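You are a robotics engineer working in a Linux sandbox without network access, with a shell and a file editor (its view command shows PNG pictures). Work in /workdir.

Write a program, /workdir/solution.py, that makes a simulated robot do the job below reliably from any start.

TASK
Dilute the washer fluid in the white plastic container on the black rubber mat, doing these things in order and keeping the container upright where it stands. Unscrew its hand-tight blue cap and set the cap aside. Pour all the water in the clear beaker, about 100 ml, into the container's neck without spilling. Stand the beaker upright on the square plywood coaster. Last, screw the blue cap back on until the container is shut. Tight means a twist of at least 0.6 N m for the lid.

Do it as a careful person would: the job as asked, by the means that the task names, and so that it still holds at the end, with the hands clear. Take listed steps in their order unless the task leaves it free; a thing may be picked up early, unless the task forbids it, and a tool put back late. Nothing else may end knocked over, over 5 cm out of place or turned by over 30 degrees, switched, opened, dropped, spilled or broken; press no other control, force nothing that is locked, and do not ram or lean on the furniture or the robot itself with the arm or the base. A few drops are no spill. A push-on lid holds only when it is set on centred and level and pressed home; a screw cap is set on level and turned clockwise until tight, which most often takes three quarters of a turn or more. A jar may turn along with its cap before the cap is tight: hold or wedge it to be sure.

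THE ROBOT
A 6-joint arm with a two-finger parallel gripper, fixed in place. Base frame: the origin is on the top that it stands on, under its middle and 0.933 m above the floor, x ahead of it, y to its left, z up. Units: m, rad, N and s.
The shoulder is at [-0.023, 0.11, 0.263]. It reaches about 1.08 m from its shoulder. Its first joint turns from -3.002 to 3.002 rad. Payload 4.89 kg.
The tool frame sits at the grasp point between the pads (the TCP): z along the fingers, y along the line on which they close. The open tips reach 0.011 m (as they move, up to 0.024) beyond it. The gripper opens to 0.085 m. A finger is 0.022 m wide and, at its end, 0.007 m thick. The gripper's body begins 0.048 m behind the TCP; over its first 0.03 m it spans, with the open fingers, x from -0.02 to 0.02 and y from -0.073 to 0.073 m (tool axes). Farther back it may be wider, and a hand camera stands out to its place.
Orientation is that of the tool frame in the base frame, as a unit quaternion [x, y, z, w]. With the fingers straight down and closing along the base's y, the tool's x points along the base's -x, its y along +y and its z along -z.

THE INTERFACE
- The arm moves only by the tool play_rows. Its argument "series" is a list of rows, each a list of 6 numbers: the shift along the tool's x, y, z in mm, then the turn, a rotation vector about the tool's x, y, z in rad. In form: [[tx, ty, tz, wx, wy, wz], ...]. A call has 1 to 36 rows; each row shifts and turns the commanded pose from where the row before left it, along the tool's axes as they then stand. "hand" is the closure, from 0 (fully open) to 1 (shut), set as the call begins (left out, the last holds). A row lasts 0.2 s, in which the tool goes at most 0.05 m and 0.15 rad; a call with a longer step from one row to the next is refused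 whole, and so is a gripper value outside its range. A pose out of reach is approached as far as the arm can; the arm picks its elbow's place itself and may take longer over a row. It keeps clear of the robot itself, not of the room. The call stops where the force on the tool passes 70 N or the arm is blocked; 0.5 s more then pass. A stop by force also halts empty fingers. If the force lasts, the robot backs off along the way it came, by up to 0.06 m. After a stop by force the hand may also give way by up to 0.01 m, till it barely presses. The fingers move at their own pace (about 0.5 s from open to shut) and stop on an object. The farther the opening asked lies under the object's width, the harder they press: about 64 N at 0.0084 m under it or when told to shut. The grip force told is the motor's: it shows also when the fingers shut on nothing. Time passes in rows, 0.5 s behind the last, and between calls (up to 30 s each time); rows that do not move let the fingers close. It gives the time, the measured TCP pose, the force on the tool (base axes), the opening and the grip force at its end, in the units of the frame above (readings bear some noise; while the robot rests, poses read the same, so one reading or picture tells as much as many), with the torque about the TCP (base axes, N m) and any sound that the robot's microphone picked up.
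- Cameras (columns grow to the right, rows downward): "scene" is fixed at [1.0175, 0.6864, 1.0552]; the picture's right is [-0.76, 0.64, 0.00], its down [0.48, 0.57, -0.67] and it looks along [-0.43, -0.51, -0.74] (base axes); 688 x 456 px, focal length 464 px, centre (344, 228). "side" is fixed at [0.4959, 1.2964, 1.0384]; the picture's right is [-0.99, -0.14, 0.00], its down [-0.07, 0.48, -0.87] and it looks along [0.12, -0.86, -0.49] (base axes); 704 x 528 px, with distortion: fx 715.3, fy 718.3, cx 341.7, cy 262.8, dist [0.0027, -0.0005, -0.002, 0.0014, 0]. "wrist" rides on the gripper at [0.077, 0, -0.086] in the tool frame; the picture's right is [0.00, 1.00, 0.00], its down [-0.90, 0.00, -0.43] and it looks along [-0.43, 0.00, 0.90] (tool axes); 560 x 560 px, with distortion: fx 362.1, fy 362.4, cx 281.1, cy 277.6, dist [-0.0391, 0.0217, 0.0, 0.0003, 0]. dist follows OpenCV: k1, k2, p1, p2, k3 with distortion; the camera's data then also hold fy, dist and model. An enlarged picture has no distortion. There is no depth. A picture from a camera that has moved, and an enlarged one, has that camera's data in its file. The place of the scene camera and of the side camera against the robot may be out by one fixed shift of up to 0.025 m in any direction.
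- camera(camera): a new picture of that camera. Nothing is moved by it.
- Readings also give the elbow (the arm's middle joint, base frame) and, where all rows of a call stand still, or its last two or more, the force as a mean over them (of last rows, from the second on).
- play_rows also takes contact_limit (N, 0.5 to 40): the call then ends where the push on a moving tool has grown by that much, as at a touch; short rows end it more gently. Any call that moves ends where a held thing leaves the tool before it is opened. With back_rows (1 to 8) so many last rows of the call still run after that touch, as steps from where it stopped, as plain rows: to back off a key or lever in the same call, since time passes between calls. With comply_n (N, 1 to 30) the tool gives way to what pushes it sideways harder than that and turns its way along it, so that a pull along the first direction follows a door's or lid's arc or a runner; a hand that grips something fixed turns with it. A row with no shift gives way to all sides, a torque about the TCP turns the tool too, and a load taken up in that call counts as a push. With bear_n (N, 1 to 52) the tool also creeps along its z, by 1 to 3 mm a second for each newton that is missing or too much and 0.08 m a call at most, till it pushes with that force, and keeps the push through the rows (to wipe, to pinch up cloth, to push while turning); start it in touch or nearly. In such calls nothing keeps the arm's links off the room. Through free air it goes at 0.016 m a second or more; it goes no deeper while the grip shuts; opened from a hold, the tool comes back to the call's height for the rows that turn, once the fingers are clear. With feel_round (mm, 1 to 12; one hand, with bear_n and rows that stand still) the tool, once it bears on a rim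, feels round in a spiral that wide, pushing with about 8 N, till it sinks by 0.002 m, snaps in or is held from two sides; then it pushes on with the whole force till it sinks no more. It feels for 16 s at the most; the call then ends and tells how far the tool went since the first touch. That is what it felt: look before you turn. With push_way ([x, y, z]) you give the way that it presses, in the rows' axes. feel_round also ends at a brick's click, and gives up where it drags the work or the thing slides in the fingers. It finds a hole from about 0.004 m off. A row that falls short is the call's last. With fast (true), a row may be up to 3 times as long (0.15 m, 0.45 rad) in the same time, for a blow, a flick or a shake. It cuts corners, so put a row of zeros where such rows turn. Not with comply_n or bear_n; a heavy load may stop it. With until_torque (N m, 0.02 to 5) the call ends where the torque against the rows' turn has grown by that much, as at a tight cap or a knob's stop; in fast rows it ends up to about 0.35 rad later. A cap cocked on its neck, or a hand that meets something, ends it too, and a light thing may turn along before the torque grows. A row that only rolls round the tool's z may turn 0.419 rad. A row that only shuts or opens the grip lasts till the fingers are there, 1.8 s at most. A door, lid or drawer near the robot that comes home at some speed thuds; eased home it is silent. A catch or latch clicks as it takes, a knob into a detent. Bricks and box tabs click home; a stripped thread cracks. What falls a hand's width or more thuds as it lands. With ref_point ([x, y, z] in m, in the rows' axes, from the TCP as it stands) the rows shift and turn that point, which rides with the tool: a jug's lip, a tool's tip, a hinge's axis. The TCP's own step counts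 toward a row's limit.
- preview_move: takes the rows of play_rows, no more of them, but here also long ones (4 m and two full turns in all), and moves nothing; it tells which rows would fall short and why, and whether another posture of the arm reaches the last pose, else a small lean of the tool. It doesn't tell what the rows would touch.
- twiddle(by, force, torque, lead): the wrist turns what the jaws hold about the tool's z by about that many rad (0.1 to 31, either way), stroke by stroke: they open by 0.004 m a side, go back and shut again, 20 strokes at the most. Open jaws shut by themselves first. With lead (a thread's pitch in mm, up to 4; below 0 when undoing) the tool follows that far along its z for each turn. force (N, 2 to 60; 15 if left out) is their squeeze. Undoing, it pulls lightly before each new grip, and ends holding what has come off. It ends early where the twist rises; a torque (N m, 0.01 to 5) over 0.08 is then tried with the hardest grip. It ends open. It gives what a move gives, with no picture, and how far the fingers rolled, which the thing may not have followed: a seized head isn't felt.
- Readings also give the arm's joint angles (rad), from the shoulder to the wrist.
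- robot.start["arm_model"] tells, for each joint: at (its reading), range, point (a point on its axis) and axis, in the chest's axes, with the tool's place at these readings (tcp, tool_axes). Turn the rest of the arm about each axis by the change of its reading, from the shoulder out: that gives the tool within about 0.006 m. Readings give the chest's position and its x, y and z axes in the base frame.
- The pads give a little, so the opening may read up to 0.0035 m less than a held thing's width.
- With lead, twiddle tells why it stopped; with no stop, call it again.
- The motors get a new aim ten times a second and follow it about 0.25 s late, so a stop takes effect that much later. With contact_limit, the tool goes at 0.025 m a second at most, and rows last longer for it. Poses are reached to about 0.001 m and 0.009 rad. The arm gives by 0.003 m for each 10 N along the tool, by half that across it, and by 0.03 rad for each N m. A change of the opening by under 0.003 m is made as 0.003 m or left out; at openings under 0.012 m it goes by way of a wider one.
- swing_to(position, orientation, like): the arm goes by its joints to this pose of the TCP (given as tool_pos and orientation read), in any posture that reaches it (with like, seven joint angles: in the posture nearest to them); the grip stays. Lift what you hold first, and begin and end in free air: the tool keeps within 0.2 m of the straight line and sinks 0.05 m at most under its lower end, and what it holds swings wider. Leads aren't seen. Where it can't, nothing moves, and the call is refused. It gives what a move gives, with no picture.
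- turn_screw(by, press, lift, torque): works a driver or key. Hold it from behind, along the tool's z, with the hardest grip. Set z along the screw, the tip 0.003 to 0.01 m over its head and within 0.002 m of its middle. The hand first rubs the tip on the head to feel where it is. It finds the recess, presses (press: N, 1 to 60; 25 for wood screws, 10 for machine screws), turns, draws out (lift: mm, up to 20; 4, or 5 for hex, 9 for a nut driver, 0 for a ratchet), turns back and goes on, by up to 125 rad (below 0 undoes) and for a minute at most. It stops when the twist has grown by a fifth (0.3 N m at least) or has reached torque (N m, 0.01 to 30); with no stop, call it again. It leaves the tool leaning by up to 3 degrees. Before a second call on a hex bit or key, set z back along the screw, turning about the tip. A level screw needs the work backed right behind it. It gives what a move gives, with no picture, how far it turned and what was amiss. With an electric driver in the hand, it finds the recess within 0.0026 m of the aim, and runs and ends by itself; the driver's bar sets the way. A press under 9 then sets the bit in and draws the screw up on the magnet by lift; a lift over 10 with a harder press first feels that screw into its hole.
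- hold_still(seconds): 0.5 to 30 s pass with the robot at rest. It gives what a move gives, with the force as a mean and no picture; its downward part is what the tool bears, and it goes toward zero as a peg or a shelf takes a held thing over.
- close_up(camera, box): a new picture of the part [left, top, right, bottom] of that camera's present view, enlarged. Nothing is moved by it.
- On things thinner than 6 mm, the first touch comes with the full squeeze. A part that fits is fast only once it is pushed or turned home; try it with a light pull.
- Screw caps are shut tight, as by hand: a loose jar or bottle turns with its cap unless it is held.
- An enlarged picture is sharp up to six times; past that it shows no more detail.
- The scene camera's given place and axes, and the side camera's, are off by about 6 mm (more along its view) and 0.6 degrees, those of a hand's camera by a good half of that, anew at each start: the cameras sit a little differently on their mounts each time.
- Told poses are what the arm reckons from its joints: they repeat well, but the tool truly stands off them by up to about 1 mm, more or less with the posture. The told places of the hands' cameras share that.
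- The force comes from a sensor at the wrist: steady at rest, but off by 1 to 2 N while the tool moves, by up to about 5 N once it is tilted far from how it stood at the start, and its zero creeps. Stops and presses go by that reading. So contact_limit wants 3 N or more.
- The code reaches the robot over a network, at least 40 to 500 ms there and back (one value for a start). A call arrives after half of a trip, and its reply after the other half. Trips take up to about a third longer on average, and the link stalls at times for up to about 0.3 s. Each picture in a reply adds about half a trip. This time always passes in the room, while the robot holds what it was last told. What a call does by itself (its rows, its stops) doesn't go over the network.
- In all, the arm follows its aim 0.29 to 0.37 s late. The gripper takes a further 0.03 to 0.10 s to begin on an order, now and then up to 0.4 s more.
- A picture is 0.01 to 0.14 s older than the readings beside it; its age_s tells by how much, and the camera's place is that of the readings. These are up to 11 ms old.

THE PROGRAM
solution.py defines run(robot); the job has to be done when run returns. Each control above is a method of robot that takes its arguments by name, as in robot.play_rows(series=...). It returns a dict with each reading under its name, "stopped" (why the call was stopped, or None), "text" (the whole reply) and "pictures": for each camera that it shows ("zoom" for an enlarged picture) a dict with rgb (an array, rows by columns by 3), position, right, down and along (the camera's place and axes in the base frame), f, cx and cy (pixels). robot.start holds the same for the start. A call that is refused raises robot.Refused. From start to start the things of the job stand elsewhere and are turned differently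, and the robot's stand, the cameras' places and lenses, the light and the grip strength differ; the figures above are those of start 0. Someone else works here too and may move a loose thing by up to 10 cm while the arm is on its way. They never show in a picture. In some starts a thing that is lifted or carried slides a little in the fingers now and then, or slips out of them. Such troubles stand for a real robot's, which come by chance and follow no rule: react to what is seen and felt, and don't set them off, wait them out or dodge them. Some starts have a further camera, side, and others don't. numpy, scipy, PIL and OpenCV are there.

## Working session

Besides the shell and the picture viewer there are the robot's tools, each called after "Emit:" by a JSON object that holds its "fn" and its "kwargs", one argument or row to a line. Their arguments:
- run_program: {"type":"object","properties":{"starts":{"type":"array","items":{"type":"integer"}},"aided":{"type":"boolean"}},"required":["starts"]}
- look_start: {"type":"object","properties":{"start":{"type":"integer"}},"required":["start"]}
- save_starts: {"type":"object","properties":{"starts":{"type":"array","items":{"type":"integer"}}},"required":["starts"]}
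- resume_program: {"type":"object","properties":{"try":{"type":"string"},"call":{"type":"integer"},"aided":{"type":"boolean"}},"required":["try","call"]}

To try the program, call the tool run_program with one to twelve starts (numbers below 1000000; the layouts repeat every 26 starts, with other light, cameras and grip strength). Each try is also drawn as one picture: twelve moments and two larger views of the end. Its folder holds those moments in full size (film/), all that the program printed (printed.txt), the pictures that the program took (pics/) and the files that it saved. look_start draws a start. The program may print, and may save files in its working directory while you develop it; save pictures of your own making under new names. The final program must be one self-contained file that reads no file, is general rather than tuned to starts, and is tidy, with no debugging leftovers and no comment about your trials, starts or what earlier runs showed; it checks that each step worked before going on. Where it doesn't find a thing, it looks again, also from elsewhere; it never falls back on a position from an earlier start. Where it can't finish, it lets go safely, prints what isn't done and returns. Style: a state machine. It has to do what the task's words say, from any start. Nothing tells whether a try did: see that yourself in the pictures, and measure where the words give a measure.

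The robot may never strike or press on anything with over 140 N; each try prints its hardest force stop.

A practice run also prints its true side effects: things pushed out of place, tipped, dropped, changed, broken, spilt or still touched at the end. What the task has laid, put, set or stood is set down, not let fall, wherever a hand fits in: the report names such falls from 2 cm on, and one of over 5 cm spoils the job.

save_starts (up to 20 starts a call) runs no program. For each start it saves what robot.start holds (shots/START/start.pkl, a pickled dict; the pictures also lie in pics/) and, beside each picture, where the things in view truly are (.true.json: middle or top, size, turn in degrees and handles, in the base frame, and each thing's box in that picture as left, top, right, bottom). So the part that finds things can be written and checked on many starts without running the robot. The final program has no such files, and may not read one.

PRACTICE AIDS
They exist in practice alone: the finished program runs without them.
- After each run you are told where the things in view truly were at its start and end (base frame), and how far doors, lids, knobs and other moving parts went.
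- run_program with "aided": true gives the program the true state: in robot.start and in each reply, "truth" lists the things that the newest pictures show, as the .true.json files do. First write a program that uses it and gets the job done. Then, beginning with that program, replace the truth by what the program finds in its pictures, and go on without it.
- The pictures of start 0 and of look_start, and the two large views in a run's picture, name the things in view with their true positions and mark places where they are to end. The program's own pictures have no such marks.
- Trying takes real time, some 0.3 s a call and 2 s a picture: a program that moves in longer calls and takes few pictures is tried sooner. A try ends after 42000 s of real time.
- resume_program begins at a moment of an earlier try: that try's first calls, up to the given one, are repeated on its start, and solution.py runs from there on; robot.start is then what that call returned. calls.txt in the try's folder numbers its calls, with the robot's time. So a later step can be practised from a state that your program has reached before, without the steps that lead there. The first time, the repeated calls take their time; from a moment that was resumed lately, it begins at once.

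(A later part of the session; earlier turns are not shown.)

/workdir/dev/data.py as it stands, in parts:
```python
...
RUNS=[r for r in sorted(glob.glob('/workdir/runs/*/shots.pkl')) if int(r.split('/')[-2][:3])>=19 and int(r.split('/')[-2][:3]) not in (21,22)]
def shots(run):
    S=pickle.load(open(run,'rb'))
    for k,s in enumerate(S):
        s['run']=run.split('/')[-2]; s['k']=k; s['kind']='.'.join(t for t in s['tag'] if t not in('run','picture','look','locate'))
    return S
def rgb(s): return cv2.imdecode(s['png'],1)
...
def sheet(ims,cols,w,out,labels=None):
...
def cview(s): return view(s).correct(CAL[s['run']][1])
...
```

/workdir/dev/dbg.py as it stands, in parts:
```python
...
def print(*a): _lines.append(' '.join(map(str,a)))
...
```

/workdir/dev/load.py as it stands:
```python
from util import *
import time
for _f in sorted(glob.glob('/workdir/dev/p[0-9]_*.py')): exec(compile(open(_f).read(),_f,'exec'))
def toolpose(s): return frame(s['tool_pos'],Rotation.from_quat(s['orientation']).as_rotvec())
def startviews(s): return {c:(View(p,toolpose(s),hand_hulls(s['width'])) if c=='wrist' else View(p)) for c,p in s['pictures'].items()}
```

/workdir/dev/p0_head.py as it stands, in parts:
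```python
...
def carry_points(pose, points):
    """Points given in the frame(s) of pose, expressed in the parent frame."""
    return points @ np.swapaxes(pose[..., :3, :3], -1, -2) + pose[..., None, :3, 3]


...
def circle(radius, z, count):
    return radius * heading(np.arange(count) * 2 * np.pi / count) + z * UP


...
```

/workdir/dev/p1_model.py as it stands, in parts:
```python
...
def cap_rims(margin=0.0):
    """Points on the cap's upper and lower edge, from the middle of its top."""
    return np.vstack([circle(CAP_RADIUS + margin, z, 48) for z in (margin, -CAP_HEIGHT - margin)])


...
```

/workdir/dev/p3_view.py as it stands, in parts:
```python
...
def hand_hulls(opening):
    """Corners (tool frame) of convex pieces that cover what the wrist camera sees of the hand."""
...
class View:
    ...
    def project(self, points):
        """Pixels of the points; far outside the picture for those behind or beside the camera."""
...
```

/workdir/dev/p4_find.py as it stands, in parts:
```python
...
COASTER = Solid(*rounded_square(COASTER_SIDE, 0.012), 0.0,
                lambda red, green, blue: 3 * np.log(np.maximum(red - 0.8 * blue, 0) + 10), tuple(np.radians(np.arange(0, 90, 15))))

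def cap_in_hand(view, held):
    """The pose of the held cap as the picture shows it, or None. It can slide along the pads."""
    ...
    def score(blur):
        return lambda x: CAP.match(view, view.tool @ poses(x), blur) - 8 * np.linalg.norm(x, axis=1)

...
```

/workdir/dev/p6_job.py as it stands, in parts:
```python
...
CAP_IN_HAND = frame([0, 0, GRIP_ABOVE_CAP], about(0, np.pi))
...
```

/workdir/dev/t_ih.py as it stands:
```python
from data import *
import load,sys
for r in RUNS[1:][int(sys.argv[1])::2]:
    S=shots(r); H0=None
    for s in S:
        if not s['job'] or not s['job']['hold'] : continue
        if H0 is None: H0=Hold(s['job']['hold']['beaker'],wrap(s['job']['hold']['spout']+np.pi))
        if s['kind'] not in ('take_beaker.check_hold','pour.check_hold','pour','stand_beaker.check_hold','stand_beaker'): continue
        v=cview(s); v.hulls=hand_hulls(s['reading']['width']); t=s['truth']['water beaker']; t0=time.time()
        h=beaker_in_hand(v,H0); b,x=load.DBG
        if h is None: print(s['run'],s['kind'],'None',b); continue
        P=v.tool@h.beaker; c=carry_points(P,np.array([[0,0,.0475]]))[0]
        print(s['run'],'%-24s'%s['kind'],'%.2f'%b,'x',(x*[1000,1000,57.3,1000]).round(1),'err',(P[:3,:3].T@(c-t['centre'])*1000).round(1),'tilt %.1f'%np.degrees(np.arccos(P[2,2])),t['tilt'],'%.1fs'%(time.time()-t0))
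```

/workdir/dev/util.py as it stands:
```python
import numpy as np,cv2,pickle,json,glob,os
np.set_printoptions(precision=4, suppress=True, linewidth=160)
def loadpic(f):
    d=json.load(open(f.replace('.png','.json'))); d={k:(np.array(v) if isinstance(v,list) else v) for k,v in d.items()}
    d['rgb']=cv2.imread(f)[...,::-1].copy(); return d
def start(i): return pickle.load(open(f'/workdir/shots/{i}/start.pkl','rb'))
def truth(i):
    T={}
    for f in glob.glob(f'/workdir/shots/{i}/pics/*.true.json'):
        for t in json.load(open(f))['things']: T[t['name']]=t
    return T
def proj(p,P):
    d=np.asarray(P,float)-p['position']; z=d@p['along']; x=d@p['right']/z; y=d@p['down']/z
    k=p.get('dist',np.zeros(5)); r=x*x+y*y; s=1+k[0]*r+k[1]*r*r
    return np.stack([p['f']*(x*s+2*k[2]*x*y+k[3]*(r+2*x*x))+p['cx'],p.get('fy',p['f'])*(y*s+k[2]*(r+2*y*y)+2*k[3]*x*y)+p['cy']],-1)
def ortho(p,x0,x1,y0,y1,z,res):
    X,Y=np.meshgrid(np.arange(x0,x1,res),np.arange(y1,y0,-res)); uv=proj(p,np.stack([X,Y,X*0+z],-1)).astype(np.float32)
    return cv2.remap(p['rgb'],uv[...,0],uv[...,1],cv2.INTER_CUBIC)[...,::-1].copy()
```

View /tmp/co0.png

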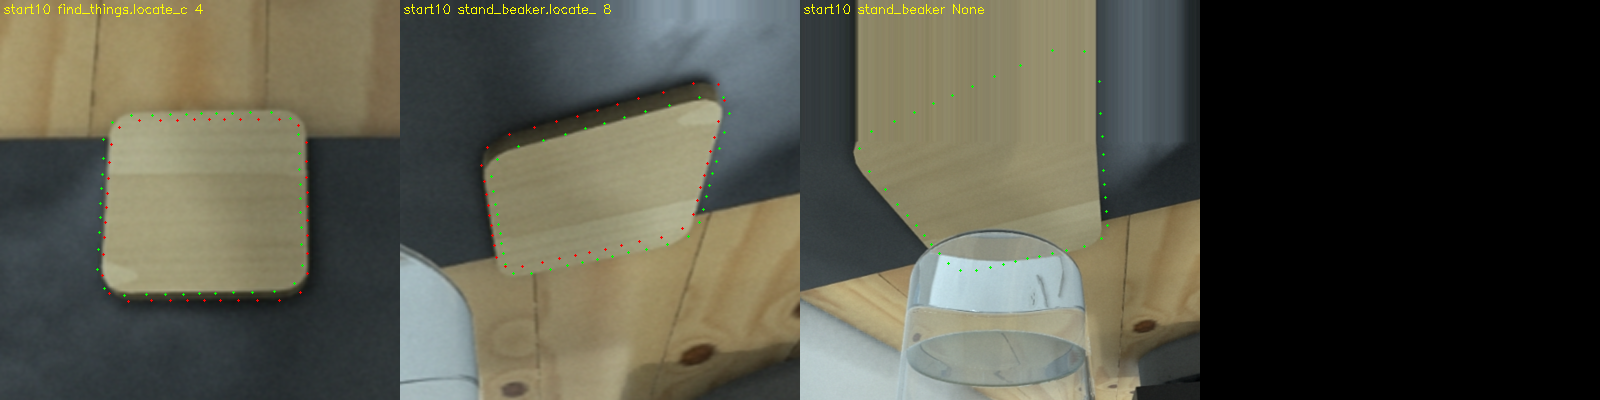

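```bash
cd /workdir/dev && python - <<'EOF'
s=open('p4_find.py').read()
s=s.replace("""                lambda red, green, blue: 3 * np.log(np.maximum(red - 0.8 * blue, 0) + 10), tuple(np.radians(np.arange(0, 90, 15))))""",
"""                lambda red, green, blue: np.maximum(red - 0.8 * blue, 0) / 25, tuple(np.radians(np.arange(0, 90, 15))))""")
open('p4_find.py','w').write(s)
EOF
export OMP_NUM_THREADS=1; (python t_co2.py 0 > /tmp/o0 2>&1 & python t_co2.py 1 > /tmp/o1 2>&1; wait); cat /tmp/o0 /tmp/o1 | grep -v "020_start0 stand"
```

```text
020_start0 find_things.locate_coaster   0.88 vis 1.00 1.7 inset 0.179 1.0s
020_start10 find_things.locate_coaster   0.59 vis 1.00 2.9 inset 0.040 0.8s
020_start10 stand_beaker.locate_coaster  0.48 vis 1.00 7.5 inset 0.040 0.4s
020_start10 stand_beaker                 0.40 vis 0.44 None inset 0.040 0.3s
020_start2 find_things.locate_coaster   0.95 vis 1.00 1.5 inset 0.063 0.6s
020_start2 stand_beaker.locate_coaster  0.92 vis 1.00 0.9 inset 0.063 0.5s
020_start2 stand_beaker                 0.81 vis 0.62 1.3 inset 0.063 0.5s
023_start11 find_things.locate_coaster   0.82 vis 1.00 1.5 inset 0.043 0.4s
023_start11 stand_beaker.locate_coaster  0.80 vis 1.00 1.8 inset 0.043 0.4s
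023_start11 stand_beaker                 0.65 vis 0.52 1.5 inset 0.043 0.3s
023_start13 find_things.locate_coaster   0.77 vis 1.00 0.7 inset 0.055 0.8s
023_start13 stand_beaker.locate_coaster  0.68 vis 1.00 0.2 inset 0.055 0.3s
023_start13 stand_beaker                 0.47 vis 0.44 0.4 inset 0.055 0.3s
023_start15 find_things.locate_coaster   0.85 vis 1.00 0.8 inset 0.135 1.1s
023_start17 find_things.locate_coaster   0.87 vis 1.00 1.8 inset 0.114 0.7s
023_start17 stand_beaker.locate_coaster  0.81 vis 1.00 1.7 inset 0.114 0.5s
023_start17 stand_beaker                 0.59 vis 0.50 2.0 inset 0.114 0.3s
023_start5 find_things.locate_coaster   0.92 vis 1.00 3.2 inset 0.113 0.9s
023_start5 stand_beaker.locate_coaster  0.86 vis 1.00 1.9 inset 0.113 0.4s
023_start5 stand_beaker                 0.69 vis 0.56 2.2 inset 0.113 0.3s
023_start8 find_things.locate_coaster   0.84 vis 1.00 2.0 inset 0.151 0.6s
023_start8 stand_beaker.locate_coaster  0.84 vis 1.00 2.2 inset 0.151 0.6s
023_start8 stand_beaker                 0.58 vis 0.50 1.7 inset 0.151 0.5s
020_start1 find_things.locate_coaster   0.84 vis 1.00 1.9 inset 0.051 0.7s
020_start1 stand_beaker.locate_coaster  0.74 vis 1.00 3.5 inset 0.051 0.9s
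020_start1 stand_beaker                 0.41 vis 0.47 None inset 0.051 0.3s
020_start13 find_things.locate_coaster   0.77 vis 1.00 0.6 inset 0.058 0.9s
020_start13 stand_beaker.locate_coaster  0.65 vis 1.00 0.7 inset 0.058 0.3s
020_start13 stand_beaker                 0.48 vis 0.44 0.8 inset 0.058 0.3s
020_start3 find_things.locate_coaster   0.82 vis 1.00 1.0 inset 0.161 1.5s
020_start3 stand_beaker.locate_coaster  0.79 vis 1.00 0.7 inset 0.161 1.0s
020_start3 stand_beaker                 0.76 vis 0.62 3.5 inset 0.161 1.0s
023_start12 find_things.locate_coaster   0.92 vis 1.00 1.4 inset 0.120 0.7s
023_start12 stand_beaker.locate_coaster  0.91 vis 1.00 0.9 inset 0.120 0.6s
023_start12 stand_beaker                 0.65 vis 0.56 1.5 inset 0.120 0.5s
023_start14 find_things.locate_coaster   0.92 vis 1.00 2.2 inset 0.247 1.9s
023_start14 stand_beaker.locate_coaster  0.82 vis 1.00 2.5 inset 0.247 1.1s
023_start14 stand_beaker                 0.53 vis 0.44 1.9 inset 0.247 0.6s
023_start16 find_things.locate_coaster   0.78 vis 1.00 1.5 inset 0.159 0.8s
023_start16 stand_beaker.locate_coaster  0.81 vis 1.00 1.2 inset 0.159 0.7s
023_start16 stand_beaker                 0.73 vis 0.62 1.1 inset 0.159 0.8s
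023_start4 find_things.locate_coaster   0.87 vis 1.00 2.4 inset 0.191 0.8s
023_start4 stand_beaker.locate_coaster  0.81 vis 1.00 2.0 inset 0.191 0.5s
023_start4 stand_beaker                 0.64 vis 0.56 1.9 inset 0.191 0.4s
023_start6 find_things.locate_coaster   0.91 vis 1.00 1.6 inset 0.092 0.6s
023_start6 stand_beaker.locate_coaster  0.89 vis 1.00 2.4 inset 0.092 0.3s
023_start6 stand_beaker                 0.66 vis 0.38 1.8 inset 0.092 0.5s
023_start9 find_things.locate_coaster   0.89 vis 1.00 2.2 inset 0.235 0.9s
023_start9 stand_beaker.locate_coaster  0.81 vis 1.00 1.7 inset 0.235 0.5s
023_start9 stand_beaker                 0.51 vis 0.44 1.4 inset 0.235 0.5s
```

```bash
cd /workdir/dev && sed -i "s/v.hulls=hand_hulls(s\['reading'\]\['width'\]);/v.hulls=hand_hulls(s['reading']['width'])[:1];/; s/(x\*\[1000,1000,57.3,1000\])/(x*1000)/" t_ih.py && export OMP_NUM_THREADS=1; (python t_ih.py 0 > /tmp/i0 2>&1 & python t_ih.py 1 > /tmp/i1 2>&1; wait); cat /tmp/i0 /tmp/i1
```

```text
020_start0 take_beaker.check_hold   0.79 x [-10.7  -0.2 -33.  -11.2] err [-2.2  1.5  2.2] tilt 0.4 0 0.7s
020_start0 pour.check_hold          0.78 x [ -8.9  -1.  -33.5  -9. ] err [0.1 0.7 2.1] tilt 0.4 0 0.5s
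020_start0 pour.check_hold          0.81 x [ -8.7  -1.4 -34.2  -9.3] err [-0.7  0.1  1.4] tilt 47.2 47 0.5s
020_start0 stand_beaker.check_hold  0.78 x [-18.6  -0.9 -32.8 -10.5] err [-2.2  1.6  2.1] tilt 4.9 5 0.6s
020_start0 stand_beaker             0.73 x [-17.2   0.8 -33.   -9. ] err [-1.1  2.7  2. ] tilt 5.1 5 0.6s
020_start0 stand_beaker.check_hold  0.73 x [-17.4   0.5 -32.9  -9.5] err [-0.6  2.6  2. ] tilt 4.6 5 0.6s
020_start0 stand_beaker             0.73 x [-16.9   0.6 -32.9  -8.8] err [-0.6  2.1  2.5] tilt 4.8 5 0.5s
020_start0 stand_beaker.check_hold  0.76 x [-17.4   0.6 -32.6  -9.8] err [-1.3  2.3  2.1] tilt 4.7 5 0.6s
020_start0 stand_beaker             0.72 x [-16.9   0.9 -33.   -9. ] err [-0.6  3.1  1.9] tilt 5.1 5 0.5s
020_start0 stand_beaker.check_hold  0.74 x [-17.    0.2 -33.  -10.5] err [-0.8  2.1  2.1] tilt 3.5 5 0.6s
020_start0 stand_beaker             0.72 x [-16.9   1.  -33.   -9. ] err [-0.3  2.9  1.9] tilt 4.5 5 0.5s
020_start0 stand_beaker.check_hold  0.76 x [-17.4   0.8 -32.6  -9.8] err [-0.9  2.5  2.4] tilt 5.1 5 0.5s
020_start0 stand_beaker             0.66 x [-16.9   0.9 -34.1 -12.5] err [-0.2  2.2  2.3] tilt 2.6 3 0.5s
020_start0 stand_beaker.check_hold  0.68 x [-16.5   0.4 -34.1 -13.3] err [-0.7  2.7  1.8] tilt 2.0 2 0.5s
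020_start0 stand_beaker             0.66 x [-15.7   0.9 -33.9 -12.5] err [-0.2  2.9  1.5] tilt 1.7 2 0.5s
020_start0 stand_beaker.check_hold  0.69 x [-15.5   0.4 -33.8 -13. ] err [-0.6  1.9  2.2] tilt 1.6 2 0.6s
020_start0 stand_beaker             0.67 x [-14.9   0.8 -34.  -12.5] err [-0.3  2.7  1.6] tilt 1.7 2 0.7s
020_start0 stand_beaker.check_hold  0.69 x [-15.1   0.4 -33.6 -13. ] err [-0.7  2.5  1.8] tilt 1.2 2 0.5s
020_start0 stand_beaker             0.65 x [-14.8   1.1 -33.9 -12.8] err [-0.5  2.5  2.3] tilt 1.0 2 0.6s
020_start10 take_beaker.check_hold   0.73 x [-2.1  0.2  1.3 -1.5] err [-2.2  0.5  1.9] tilt 0.5 1 0.6s
020_start10 pour.check_hold          0.66 x [-1.6  0.8  2.  -1.2] err [-1.1  0.8  1.7] tilt 0.2 0 0.6s
020_start10 pour.check_hold          0.68 x [ 0.4 -1.1  1.  -2.8] err [-1.  -1.   1.4] tilt 46.0 46 0.6s
020_start10 stand_beaker.check_hold  0.67 x [-1.5 -1.8 -1.4 -4.8] err [-1.2 -2.5  1.3] tilt 1.8 3 0.6s
020_start10 stand_beaker             0.62 x [-2.8 -1.9 -4.5 -3.5] err [ 1.1 -2.3  1.1] tilt 0.5 5 0.6s
020_start2 take_beaker.check_hold   1.02 x [ 0.4 -1.2  1.8  0.5] err [-0.5 -0.8  2. ] tilt 0.2 0 0.5s
020_start2 pour.check_hold          0.98 x [ 2.  -0.5  2.   1.8] err [ 1.3 -0.4  1.6] tilt 0.3 0 0.5s
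020_start2 pour.check_hold          0.96 x [ 1.8 -1.1  1.7  1.2] err [ 1.4 -1.3  1.8] tilt 47.1 47 0.6s
020_start2 stand_beaker.check_hold  0.98 x [ 0.8 -1.5  1.8  0.5] err [-0.  -1.4  2.1] tilt 0.2 0 0.7s
020_start2 stand_beaker             0.97 x [-0.6 -0.4  1.7 -1. ] err [-1.1 -0.3  1.9] tilt 0.1 0 0.6s
023_start11 take_beaker.check_hold   0.72 x [-0.2  0.4  0.8 -0.5] err [-1.7 -0.6  1.6] tilt 0.3 0 0.6s
023_start11 pour.check_hold          0.65 x [0.4 0.5 0.7 0. ] err [-0.8 -0.4  1.1] tilt 0.2 0 0.6s
023_start11 pour                     0.62 x [ 0.9 -0.6  0.1 -0.2] err [-1.1 -1.1  0.7] tilt 46.8 48 0.6s
023_start11 stand_beaker.check_hold  0.63 x [2.1 0.5 0.9 1.5] err [ 0.3 -0.   1.7] tilt 0.3 0 0.6s
023_start11 stand_beaker             0.65 x [1.8 1.4 1.4 0.8] err [0.2 0.6 1.5] tilt 0.7 0 0.5s
023_start13 take_beaker.check_hold   0.58 x [-0.6  0.5  1.6  1. ] err [-0.7  1.6  1.5] tilt 1.1 0 0.5s
023_start13 pour.check_hold          0.62 x [3.6 0.8 0.4 0.8] err [1.1 2.5 1.3] tilt 1.9 3 0.6s
023_start13 pour                     0.65 x [ 2.4 -0.8 -0.6  0. ] err [1.1 1.4 0.7] tilt 46.5 46 0.6s
023_start13 stand_beaker.check_hold  0.58 x [ 1.8 -0.2 -2.7 -5.3] err [0.6 0.4 0.8] tilt 4.1 6 0.6s
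023_start13 stand_beaker             0.60 x [ 1.5 -0.6 -2.2 -7. ] err [-0.4  0.6  1.2] tilt 5.2 6 0.6s
023_start15 take_beaker.check_hold   0.74 x [  8.8   0.9 -34.4   8.2] err [-1.4  1.6  2.4] tilt 0.3 1 0.5s
023_start17 take_beaker.check_hold   0.70 x [-0.8  0.2  0.2  0.5] err [-0.5 -0.2  1. ] tilt 0.7 0 0.5s
023_start17 pour.check_hold          0.69 x [ 1.9 -1.8  0.6  0.8] err [ 1.8 -0.9  1.5] tilt 0.6 1 0.6s
023_start17 pour                     0.72 x [ 1.6 -1.4  0.5  0. ] err [ 0.6 -1.1  1.6] tilt 46.4 46 0.5s
023_start17 stand_beaker.check_hold  0.69 x [ 3.8 -1.8 -1.6  0. ] err [ 0.9 -1.3  0.6] tilt 2.4 3 0.6s
023_start17 stand_beaker             0.73 x [ 4.4 -2.  -1.2  0.2] err [ 1.5 -1.2  1.2] tilt 2.8 3 0.6s
023_start5 take_beaker.check_hold   0.69 x [-2.1 -0.5  1.  -0.8] err [-1.8  0.6  0.4] tilt 0.8 0 0.6s
023_start5 pour.check_hold          0.70 x [-1.   1.   1.2 -1.5] err [-1.   2.3  1.1] tilt 0.2 0 0.6s
023_start5 pour                     0.72 x [-1.9  0.2  0.2 -1.5] err [-1.8  2.1 -0. ] tilt 47.5 47 0.5s
023_start5 stand_beaker.check_hold  0.66 x [-1.5  0.   1.2  0. ] err [-0.6  0.6  1. ] tilt 0.9 0 0.5s
023_start5 stand_beaker             0.73 x [-1.5 -0.9  0.8 -1. ] err [-0.9 -1.8  1.4] tilt 0.5 0 0.5s
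023_start8 take_beaker.check_hold   0.74 x [-1.6  1.9  0.2 -1.5] err [-3.7  1.1  1.5] tilt 0.0 0 0.6s
023_start8 pour.check_hold          0.64 x [-1.2 -1.4  0.1 -1. ] err [-3.3 -3.1  1.8] tilt 0.3 1 0.6s
023_start8 pour                     0.66 x [ 0.  -0.6  0.   0.2] err [-2.4 -2.   1.3] tilt 47.2 48 0.6s
023_start8 stand_beaker.check_hold  0.76 x [ 1.6  0.1 -4.1 -7.8] err [-4.  -1.2  1.8] tilt 5.6 5 0.6s
023_start8 stand_beaker             0.79 x [  0.9   0.8  -5.7 -10.8] err [-4.2  0.   1.6] tilt 6.9 7 0.6s
020_start1 take_beaker.check_hold   0.65 x [ 0.  -0.5  1.   0.2] err [ 0.6 -0.1  1.9] tilt 0.3 0 0.7s
020_start1 pour.check_hold          0.68 x [-0.5 -0.5  0.8 -1.2] err [-0.4  0.4  1.1] tilt 0.6 0 0.6s
020_start1 pour.check_hold          0.72 x [-1.1 -0.2  1.9 -1. ] err [-0.   0.7  2.4] tilt 47.6 48 0.5s
020_start1 stand_beaker.check_hold  0.67 x [-0.6  0.6  1.1  0. ] err [0.7 1.7 1.7] tilt 0.6 0 0.5s
020_start1 stand_beaker             0.66 x [-4.6  1.   1.  -1. ] err [0.9 1.3 2.2] tilt 2.2 2 0.6s
020_start13 take_beaker.check_hold   0.57 x [-1.2  0.4  1.   0.5] err [-1.   1.5  1.4] tilt 0.8 0 0.6s
020_start13 pour.check_hold          0.63 x [4.1 0.1 0.4 1.5] err [0.7 1.8 1.6] tilt 1.6 2 0.7s
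020_start13 pour.check_hold          0.61 x [ 3.4 -1.2 -1.   1.5] err [1.  0.7 0.6] tilt 46.7 46 0.7s
020_start13 stand_beaker.check_hold  0.60 x [ 2.3 -0.8 -0.4  0.5] err [-0.2  0.4  1.1] tilt 0.9 2 0.7s
020_start13 stand_beaker             0.65 x [ 1.3 -0.9 -0.5  0.2] err [-0.7 -0.   1.4] tilt 0.8 2 0.7s
020_start3 take_beaker.check_hold   0.97 x [ 0.8 -1.5  0.8  1.2] err [ 0.1 -0.9  2. ] tilt 0.0 0 0.6s
020_start3 pour.check_hold          0.87 x [ 1.4 -1.5  0.7  1.5] err [ 0.9 -1.3  1.1] tilt 0.4 1 0.5s
020_start3 pour.check_hold          0.91 x [ 0.4 -1.5  0.6  0.5] err [-0.3 -1.   1.5] tilt 47.3 48 0.5s
020_start3 stand_beaker.check_hold  0.93 x [-0.1 -1.2  0.8 -1.2] err [-0.1 -1.3  1.4] tilt 0.8 1 0.5s
020_start3 stand_beaker             0.98 x [-0.5 -1.4  0.6 -1.2] err [-0.3 -1.3  1.1] tilt 0.3 0 0.6s
023_start12 take_beaker.check_hold   0.76 x [-0.4 -1.4  1.   0. ] err [-0.3 -1.8  1.6] tilt 0.1 0 0.6s
023_start12 pour.check_hold          0.66 x [ 1.2 -1.1  1.1  2. ] err [ 1.5 -2.   0.9] tilt 0.6 1 0.5s
023_start12 pour                     0.71 x [-0.4 -0.8  1.4 -0.5] err [ 0.  -1.1  1.3] tilt 47.5 48 0.5s
023_start12 stand_beaker.check_hold  0.69 x [ 1.4 -1.1  0.3 -0.5] err [-1.  -1.4  0.8] tilt 1.1 2 0.6s
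023_start12 stand_beaker             0.73 x [ 0.9 -1.5  0.6 -1.8] err [-0.6 -1.8  1.4] tilt 1.5 2 0.6s
023_start14 take_beaker.check_hold   0.65 x [ 2.6 -0.6  1.1  2. ] err [ 1.6 -0.   1.8] tilt 0.4 0 0.5s
023_start14 pour.check_hold          0.65 x [ 3.  -0.4  1.1  1. ] err [0.9 0.8 1.4] tilt 1.3 0 0.5s
023_start14 pour                     0.75 x [ 0.1  1.1  0.8 -0.8] err [-0.9  2.2  0.5] tilt 46.9 47 0.6s
023_start14 stand_beaker.check_hold  0.79 x [0.  1.6 0.8 0. ] err [-0.3  2.3  0.6] tilt 0.1 0 0.6s
023_start14 stand_beaker             0.79 x [0.5 1.6 0.6 0.8] err [0.2 2.6 1.5] tilt 0.3 0 0.6s
023_start16 take_beaker.check_hold   0.77 x [ 2.   1.9 -1.5  0.5] err [0.  1.7 1.6] tilt 0.9 0 0.6s
023_start16 pour.check_hold          0.81 x [ 1.1  1.1 -4.6 -1.2] err [-1.2  1.4  1.3] tilt 1.5 0 0.6s
023_start16 pour                     0.83 x [ 1.5  1.6 -8.1  1.5] err [ 0.2  1.8 -1.9] tilt 47.4 47 0.6s
023_start16 stand_beaker.check_hold  0.87 x [ 0.6 -2.  -5.4 -0.8] err [ 0.1 -0.3  1.6] tilt 0.9 1 0.7s
023_start16 stand_beaker             0.79 x [ 2.8  0.8 -5.1  0.8] err [1.5 0.4 1.4] tilt 1.3 1 0.6s
023_start4 take_beaker.check_hold   0.65 x [ 0.6 -1.4  1.3  0.5] err [ 0.2 -1.7  1.5] tilt 0.3 0 0.5s
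023_start4 pour.check_hold          0.65 x [ 3.  -0.1  1.2  3. ] err [ 2.3 -0.1  1.2] tilt 0.1 0 0.5s
023_start4 pour                     0.66 x [0.9 0.9 1.7 1.2] err [0.5 0.8 1.8] tilt 47.8 48 0.6s
023_start4 stand_beaker.check_hold  0.68 x [ 2.5 -0.5  1.   2.8] err [1.9 0.  1.4] tilt 0.3 0 0.6s
023_start4 stand_beaker             0.73 x [ 1.9 -0.8  1.3  2. ] err [ 1.6 -1.2  1.2] tilt 0.3 1 0.6s
023_start6 take_beaker.check_hold   0.75 x [-0.2  1.   1.4 -0.5] err [-1.9  3.   1.4] tilt 0.3 0 0.6s
023_start6 pour.check_hold          0.61 x [1.9 0.5 1.7 2.5] err [0.4 2.5 1.6] tilt 0.7 0 0.6s
023_start6 pour                     0.67 x [ 0.4 -1.6  0.5  0.8] err [ 0.  -0.3  0.4] tilt 47.4 47 0.6s
023_start6 stand_beaker.check_hold  0.63 x [ 0.9 -2.3  1.   1.7] err [-0.4 -0.3  1.5] tilt 0.6 1 0.7s
023_start6 stand_beaker             0.71 x [1.9 0.1 1.4 3. ] err [0.8 2.3 1.2] tilt 0.7 1 0.7s
023_start9 take_beaker.check_hold   0.65 x [-0.8 -1.9 -0.3 -0.2] err [-0.5 -1.3  1.3] tilt 0.3 0 0.7s
023_start9 pour.check_hold          0.64 x [-1.5  0.1 -0.6 -3.5] err [-2.1  0.7  1.1] tilt 1.1 0 0.6s
023_start9 pour                     0.67 x [-2.5 -1.  -2.  -1.8] err [-2.4 -0.7 -0.5] tilt 47.6 47 0.6s
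023_start9 stand_beaker.check_hold  0.66 x [-1.  -1.4 -0.3 -0.2] err [-1.1 -0.8  1.2] tilt 0.5 0 0.6s
023_start9 stand_beaker             0.64 x [-1.  -1.6 -0.4 -0.8] err [-0.7 -1.4  0.6] tilt 0.2 0 0.6s
```

```bash
cd /workdir/dev && python - <<'EOF'
s=open('p4_find.py').read()
s=s.replace("""                lambda red, green, blue: np.maximum(red - 0.8 * blue, 0) / 25, tuple(np.radians(np.arange(0, 90, 15))))""",
"""                lambda red, green, blue: 3 * np.log(np.maximum(red - 0.8 * blue, 0) + 10),
                yaws=tuple(np.radians(np.arange(0, 90, 15))))""")
open('p4_find.py','w').write(s)
EOF
cat > t_ci.py <<'EOF'
from data import *
import load,sys
ims=[];labs=[]
for r in RUNS[1:][int(sys.argv[1])::2]:
    S=shots(r)
    for s in S:
        if 'check_cap' not in s['kind']: continue
        v=cview(s); v.hulls=hand_hulls(s['reading']['width']); t=s['truth']['lid']; t0=time.time()
        h=cap_in_hand(v,CAP_IN_HAND); dt=time.time()-t0
        true=(np.linalg.inv(v.tool)@np.append(t['centre'],1))[:3]-[0,0,0.011]
        print(s['run'],'%-26s'%s['kind'],'%.2f'%load.DBG,'true',((true-CAP_IN_HAND[:3,3])*1000).round(1),'found',None if h is None else ((h[:3,3]-CAP_IN_HAND[:3,3])*1000).round(1),'%.1fs'%dt)
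        if len(ims)<8 and (s['k']%3==0):
            im=v.rgb.copy(); im[v.usable==0]=im[v.usable==0]//2+np.array([60,0,0],np.uint8)
            if h is not None:
                for q in v.project(carry_points(v.tool@h,cap_rims())): cv2.circle(im,tuple(np.round(q).astype(int).tolist()),1,(255,255,0),-1)
            ims.append(im[230:,80:480]); labs.append(s['run'][4:]+' '+s['kind'][:20])
sheet(ims,4,400,f'/tmp/ci{sys.argv[1]}.png',labs)
EOF
export OMP_NUM_THREADS=1; (python t_ci.py 0 > /tmp/o0 2>&1 & python t_ci.py 1 > /tmp/o1 2>&1; wait); cat /tmp/o0 /tmp/o1
```

```text
020_start0 unscrew.check_cap          0.49 true [-0.1  0.1  1. ] found [-0.   0.  -0.1] 0.1s
020_start0 set_cap_aside.check_cap    0.56 true [-0.5  0.4  1. ] found [ 0.3  0.  -0.1] 0.0s
020_start10 unscrew.check_cap          0.49 true [1.2 0.1 0.4] found [1.4 0.  0.5] 0.1s
020_start10 set_cap_aside.check_cap    0.44 true [2.8 0.7 0.9] found [0.1 0.  0.6] 0.1s
020_start10 fetch_cap.check_cap        0.49 true [ 0.6 -0.4 -0.7] found [-0.2  0.   0. ] 0.1s
020_start10 set_cap_on.check_cap       0.60 true [ 0.8  0.4 -0.9] found [-1.3  0.  -0.6] 0.1s
020_start2 unscrew.check_cap          0.79 true [-0.  -0.2  1.2] found [0.6 0.  0.3] 0.1s
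020_start2 set_cap_aside.check_cap    0.69 true [-0.4 -0.3  0.6] found [0.8 0.  0. ] 0.1s
020_start2 fetch_cap.check_cap        0.68 true [ 0.9 -0.3 -0.2] found [ 1.6  0.  -0.7] 0.1s
020_start2 set_cap_on.check_cap       0.74 true [ 0.6 -0.1  0. ] found [ 1.2  0.  -0.2] 0.1s
023_start11 set_cap_aside.check_cap    0.60 true [-0.7 -0.2  0.3] found [-2.4  0.  -0.1] 0.1s
023_start11 fetch_cap.check_cap        0.52 true [-0.8 -0.1  1.1] found [-1.8  0.  -0.1] 0.1s
023_start11 set_cap_on.check_cap       0.60 true [-0.2 -0.2  0.4] found [-2.7  0.   1.4] 0.1s
023_start13 set_cap_aside.check_cap    0.68 true [0.5 0.3 0.2] found [ 0.7  0.  -0.3] 0.0s
023_start13 fetch_cap.check_cap        0.63 true [ 0.6 -0.6 -0.5] found [-0.7  0.  -0.7] 0.1s
023_start13 set_cap_on.check_cap       0.72 true [-0.1 -0.4 -0.4] found [-1.5  0.  -0.6] 0.1s
023_start15 set_cap_aside.check_cap    0.62 true [ 0.9 -0.1  1.1] found [-0.6  0.   0.1] 0.1s
023_start17 set_cap_aside.check_cap    0.70 true [ 0.2 -0.   0.7] found [1.2 0.  1.3] 0.0s
023_start17 fetch_cap.check_cap        0.56 true [0.2 0.2 0.6] found [0.6 0.  1. ] 0.1s
023_start17 set_cap_on.check_cap       0.52 true [0.2 0.  0.9] found [0.4 0.  1.6] 0.0s
023_start5 set_cap_aside.check_cap    0.44 true [1.3 0.4 0.3] found [0.6 0.  1.5] 0.1s
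023_start5 fetch_cap.check_cap        0.48 true [-0.9  0.5  0.1] found [-2.8  0.  -0.9] 0.0s
023_start5 set_cap_on.check_cap       0.61 true [-2.6  0.2 -0. ] found [-1.   0.   0.6] 0.1s
023_start8 set_cap_aside.check_cap    0.49 true [0.2 0.1 0.8] found [-1.   0.   0.4] 0.1s
023_start8 fetch_cap.check_cap        0.41 true [-0.5 -0.3  1.3] found [-1.5  0.   0.6] 0.1s
023_start8 set_cap_on.check_cap       0.67 true [-0.5  0.4 -4.6] found [-2.8  0.  -4.6] 0.1s
020_start1 unscrew.check_cap          0.47 true [0.9 0.  0. ] found [ 0.6  0.  -0.3] 0.1s
020_start1 set_cap_aside.check_cap    0.49 true [1.  0.3 0.1] found [ 0.   0.  -0.9] 0.1s
020_start1 fetch_cap.check_cap        0.65 true [-0.6 -0.3  0. ] found [ 0.7  0.  -1.4] 0.1s
020_start1 set_cap_on.check_cap       0.49 true [-0.2 -0.3  0.2] found [-0.2  0.  -0.8] 0.1s
020_start13 unscrew.check_cap          0.78 true [ 1.9 -0.   1.7] found [1.8 0.  0.9] 0.1s
020_start13 set_cap_aside.check_cap    0.68 true [ 1.4 -0.1  0.8] found [1.5 0.  0.8] 0.1s
020_start13 fetch_cap.check_cap        0.70 true [ 1.2 -0.6  0.4] found [-0.6  0.  -0.3] 0.1s
020_start13 set_cap_on.check_cap       0.65 true [ 0.7 -0.6 -5. ] found [-1.   0.  -5.3] 0.1s
020_start3 unscrew.check_cap          0.67 true [-0.5  0.  -0.2] found [0.2 0.  0.4] 0.1s
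020_start3 set_cap_aside.check_cap    0.57 true [-0.  -0.3 -3. ] found [ 0.2  0.  -3. ] 0.1s
020_start3 fetch_cap.check_cap        0.64 true [-0.5 -0.3 -0.2] found [-0.7  0.  -0.7] 0.1s
020_start3 set_cap_on.check_cap       0.82 true [-0.   0.2 -0.6] found [-2.1  0.  -0.6] 0.1s
023_start12 set_cap_aside.check_cap    0.45 true [-1.7 -0.6  0.8] found [-0.2  0.   1. ] 0.1s
023_start12 fetch_cap.check_cap        0.50 true [ 0.5 -0.2 -0. ] found [0.4 0.  0.3] 0.1s
023_start12 set_cap_on.check_cap       0.67 true [ 1.1 -0.6 -0.2] found [1.6 0.  0. ] 0.1s
023_start14 set_cap_aside.check_cap    0.53 true [ 0.4 -0.1 -0.2] found [-0.6  0.  -0.1] 0.1s
023_start14 fetch_cap.check_cap        0.59 true [ 0.2 -0.3  0.8] found [-0.5  0.   1.7] 0.1s
023_start14 set_cap_on.check_cap       0.61 true [0.  0.2 1.3] found [-1.2  0.   0.6] 0.1s
023_start16 set_cap_aside.check_cap    0.49 true [-0.8  0.2  0.5] found [0.  0.  0.1] 0.1s
023_start16 fetch_cap.check_cap        0.48 true [ 0.4 -0.6 -0.3] found [0.8 0.  0. ] 0.0s
023_start16 set_cap_on.check_cap       0.79 true [ 1.  0. -7.] found [-1.1  0.  -6.7] 0.1s
023_start4 set_cap_aside.check_cap    0.43 true [ 1.  -0.2  0.9] found [-0.6  0.   1. ] 0.1s
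023_start4 fetch_cap.check_cap        0.36 true [0.7 0.4 0.3] found [0.  0.  0.3] 0.1s
023_start4 set_cap_on.check_cap       0.40 true [0.3 0.5 0.5] found [-0.1  0.   0.3] 0.0s
023_start6 set_cap_aside.check_cap    0.68 true [-0.7  0.1 -0.8] found [-2.4  0.  -1.1] 0.0s
023_start6 fetch_cap.check_cap        0.76 true [ 1.3 -0.4  0.4] found [-0.4  0.  -0.2] 0.0s
023_start6 set_cap_on.check_cap       0.79 true [ 1.5  0.2 -1.1] found [-0.5  0.  -1.4] 0.1s
023_start9 set_cap_aside.check_cap    0.66 true [-0.7 -0.1  0.3] found [-1.9  0.  -0.1] 0.1s
023_start9 fetch_cap.check_cap        0.65 true [-0.4 -0.   0.7] found [-1.7  0.  -0.1] 0.1s
023_start9 set_cap_on.check_cap       0.49 true [-0.4  0.4  0.7] found [-0.8  0.   1. ] 0.0s
```

View /tmp/ci0.png

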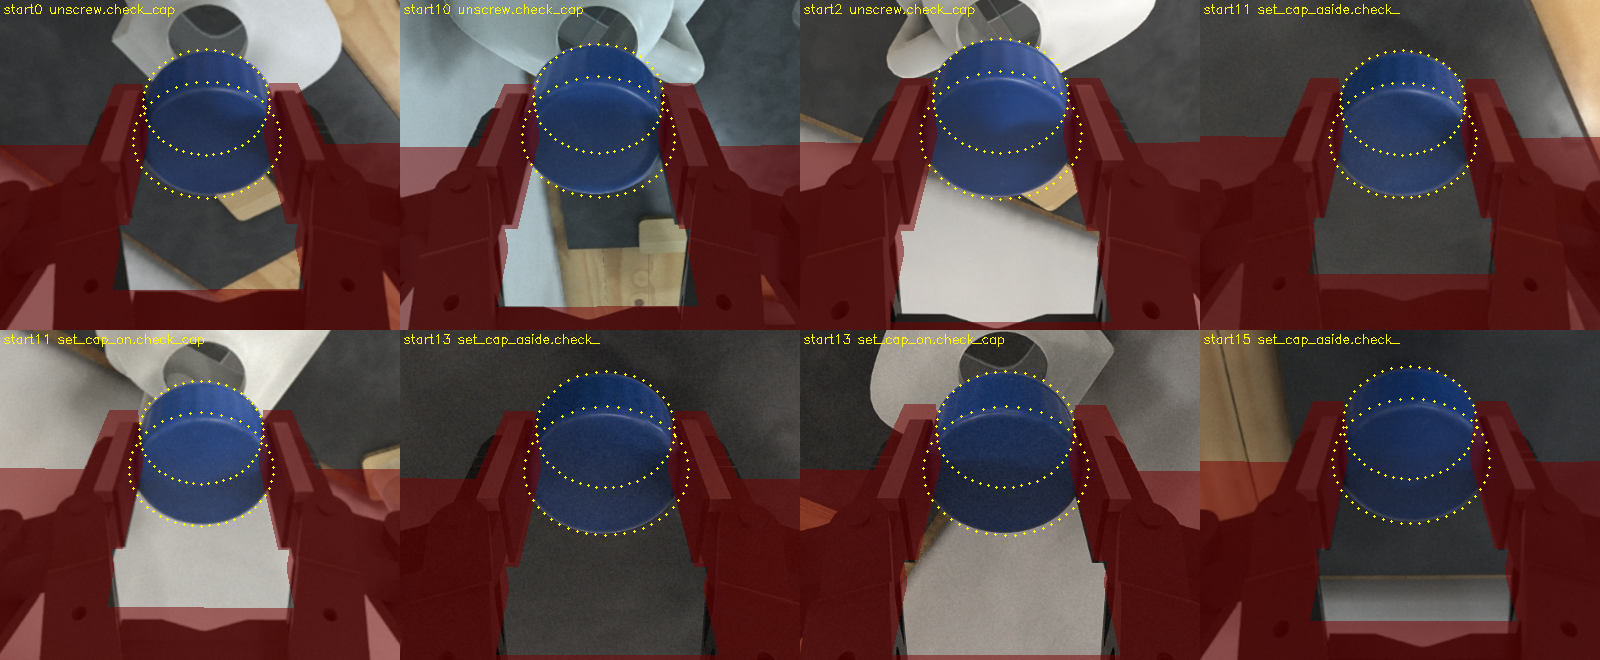

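```bash
cd /workdir/dev && sed -i 's/blur) - 8 \* np.linalg.norm(x, axis=1)/blur) - np.abs(x) @ [35, 0, 8]/' p4_find.py && export OMP_NUM_THREADS=1; (python t_ci.py 0 > /tmp/o0 2>&1 & python t_ci.py 1 > /tmp/o1 2>&1; wait); cat /tmp/o0 /tmp/o1 | grep -E "set_cap_on|None" | cut -c1-120; cat /tmp/o0 /tmp/o1 | awk '{print $3}' | sort -n | head -3
```

```text
020_start10 set_cap_on.check_cap       0.56 true [ 0.8  0.4 -0.9] found [-1.2  0.  -0.7] 0.1s
020_start2 set_cap_on.check_cap       0.71 true [ 0.6 -0.1  0. ] found [1. 0. 0.] 0.1s
023_start11 set_cap_on.check_cap       0.52 true [-0.2 -0.2  0.4] found [-2.3  0.   0.9] 0.1s
023_start13 set_cap_on.check_cap       0.68 true [-0.1 -0.4 -0.4] found [-1.2  0.  -0.9] 0.1s
023_start17 set_cap_on.check_cap       0.52 true [0.2 0.  0.9] found [0.  0.  2.1] 0.0s
023_start5 set_cap_on.check_cap       0.59 true [-2.6  0.2 -0. ] found [-0.6  0.   0.1] 0.0s
023_start8 set_cap_on.check_cap       0.58 true [-0.5  0.4 -4.6] found [-2.6  0.  -4.9] 0.1s
020_start1 set_cap_on.check_cap       0.49 true [-0.2 -0.3  0.2] found [ 0.  0. -1.] 0.0s
020_start13 set_cap_on.check_cap       0.62 true [ 0.7 -0.6 -5. ] found [-1.   0.  -5.4] 0.0s
020_start3 set_cap_on.check_cap       0.76 true [-0.   0.2 -0.6] found [-2.   0.  -0.6] 0.1s
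023_start12 set_cap_on.check_cap       0.63 true [ 1.1 -0.6 -0.2] found [1.3 0.  0.4] 0.0s
023_start14 set_cap_on.check_cap       0.57 true [0.  0.2 1.3] found [-0.9  0.   0.2] 0.0s
023_start16 set_cap_on.check_cap       0.76 true [ 1.  0. -7.] found [-0.6  0.  -7.4] 0.0s
023_start4 set_cap_on.check_cap       0.39 true [0.3 0.5 0.5] found [0.  0.  0.1] 0.0s
023_start6 set_cap_on.check_cap       0.77 true [ 1.5  0.2 -1.1] found [-0.3  0.  -1.6] 0.0s
023_start9 set_cap_on.check_cap       0.48 true [-0.4  0.4  0.7] found [0. 0. 0.] 0.0s
0.36
0.39
0.39
```

```bash
cd /workdir && grep -h -E "^screwed|^above seat|^above" runs/023*/log.txt | awk '{printf "%s ", $0; if (NR%8==0) print ""}' | sed -E 's/([0-9]\.[0-9]{4})[0-9]+/\1/g' | cut -c1-250; echo; grep -B3 -A6 "feel_round" runs/023*/log.txt | cut -c1-330 | head -40; cat runs/023_start4/printed.txt | tail -5
```

```text
above 0.0003 above 0.0004 above seat 0.0155 above seat -9.9999e-05 screwed 3.1034 screwed 4.6184 above 0.0009 above 0.0017 
above seat -0.0010 screwed 3.0983 screwed 4.6240 above 0.0004 above 0.0032 above seat -0.0009 screwed 3.0995 screwed 4.6009 
above 0.0006 above 0.0002 above seat 0.0006 screwed 3.0959 screwed 4.5949 above 0.0007 above 0.0008 above 0.0013 
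above seat -0.0072 screwed 3.0981 screwed 4.4901 above 0.0012 above 0.0041 above seat -0.0003 screwed 3.1031 screwed 4.6248 
above 0.0009 above 0.0003 above seat -0.0004 screwed 3.0983 screwed 4.5835 above 0.0008 above 0.0005 above seat 0.0151 
above seat -0.0004 screwed 3.1031 screwed 4.6190 above -0.0004 above 0.0009 above seat -0.0019 screwed 3.1004 screwed 4.6035 
above 0.0212 above 0.0048 above seat -0.0050 screwed 3.0915 screwed 4.8028 above 0.0007 above 0.0017 

runs/023_start11/log.txt-  #142 play_rows{'contact_limit': 4} t=304 [0.8608, 0.2304, 0.3245] F [0.6, 0.4, 0.7] M [-0.04, 0.07, 0.01] w 0.0472 g 82.8 stopped in row 16: the force on the tool changed by as much as was asked; the commanded pose now lies on the row's line, as far along as the tool got
runs/023_start11/log.txt-  #143 play_rows t=306 [0.8607, 0.2305, 0.3245] F [0.5, 0.3, 2.3] M [-0.06, 0.05, 0.01] w 0.0472 g 83.3 
runs/023_start11/log.txt-above seat 0.015500000000000014
runs/023_start11/log.txt:  #145 play_rows{'bear_n': 10, 'feel_round': 5} t=311 [0.8616, 0.2294, 0.3089] F [-5.0, -1.1, -0.2] M [0.07, -0.36, -0.04] w 0.0472 g 82.5 mean force: [0.44, 0.24, 5.57] | the tool went since the first touch: [0.001, -0.0014, -0.0153] | stopped in row 3: it sank and bears again, or is held from two sides
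runs/023_start11/log.txt-above seat -9.999999999998899e-05
runs/023_start11/log.txt-  #146 play_rows{'hand': 0.224} t=313 [0.8614, 0.2293, 0.3088] F [0.1, 0.2, -0.1] M [-0.02, 0.02, 0.0] w 0.0659 g 0.0 mean force: [-0.39, 0.07, -0.05]
runs/023_start11/log.txt-  #147 play_rows t=315 [0.8626, 0.2293, 0.3589] F [-0.1, 0.2, -0.3] M [-0.02, -0.01, 0.0] w 0.0659 g 0.1 
runs/023_start11/log.txt-TIGHTEN
runs/023_start11/log.txt-  #148 play_rows t=319 [0.8623, 0.2302, 0.3586] F [-0.3, 0.2, -0.2] M [-0.01, -0.05, 0.01] w 0.0659 g 0.1 
runs/023_start11/log.txt-  #151 play_rows{'contact_limit': 6} t=323 [0.8621, 0.2298, 0.3088] F [0.4, 0.4, -0.2] M [-0.05, 0.05, 0.03] w 0.0659 g 0.1 
--
runs/023_start5/log.txt-  #142 play_rows{'contact_limit': 4} t=332 [0.2194, -0.544, 0.3241] F [-0.7, -0.1, 1.2] M [-0.05, -0.14, 0.03] w 0.0472 g 65.7 stopped in row 16: the force on the tool changed by as much as was asked; the commanded pose now lies on the row's line, as far along as the tool got
runs/023_start5/log.txt-  #143 play_rows t=334 [0.2194, -0.544, 0.324] F [-0.6, 0.2, 3.1] M [-0.07, -0.1, 0.03] w 0.0472 g 66.0 
runs/023_start5/log.txt-above seat 0.015100000000000002
runs/023_start5/log.txt:  #145 play_rows{'bear_n': 10, 'feel_round': 5} t=344 [0.2154, -0.5445, 0.3086] F [-0.6, 0.7, 2.4] M [-0.19, -0.03, 0.08] w 0.0472 g 66.1 mean force: [-0.47, -0.07, 6.97] | the tool went since the first touch: [-0.0039, -0.0003, -0.0155] | stopped in row 3: it sank and bears again, or is held from two sid
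runs/023_start5/log.txt-above seat -0.00040000000000001146
runs/023_start5/log.txt-  #146 play_rows{'hand': 0.224} t=345 [0.2155, -0.5445, 0.3085] F [0.1, 0.8, 1.3] M [-0.13, 0.0, 0.04] w 0.0668 g 0.0 mean force: [-0.05, 0.73, 1.38]
runs/023_start5/log.txt-  #147 play_rows t=348 [0.2155, -0.5443, 0.3584] F [-0.6, -1.1, 0.0] M [0.14, -0.1, -0.01] w 0.0668 g 0.0 
runs/023_start5/log.txt-TIGHTEN
runs/023_start5/log.txt-  #148 play_rows t=353 [0.2181, -0.5446, 0.3581] F [-0.4, 0.2, -0.1] M [-0.03, -0.06, 0.01] w 0.0668 g 0.1 
runs/023_start5/log.txt-  #151 play_rows{'contact_limit': 6} t=358 [0.2182, -0.5442, 0.3083] F [0.1, 0.7, -0.1] M [-0.1, 0.01, 0.03] w 0.0668 g 0.1 
```

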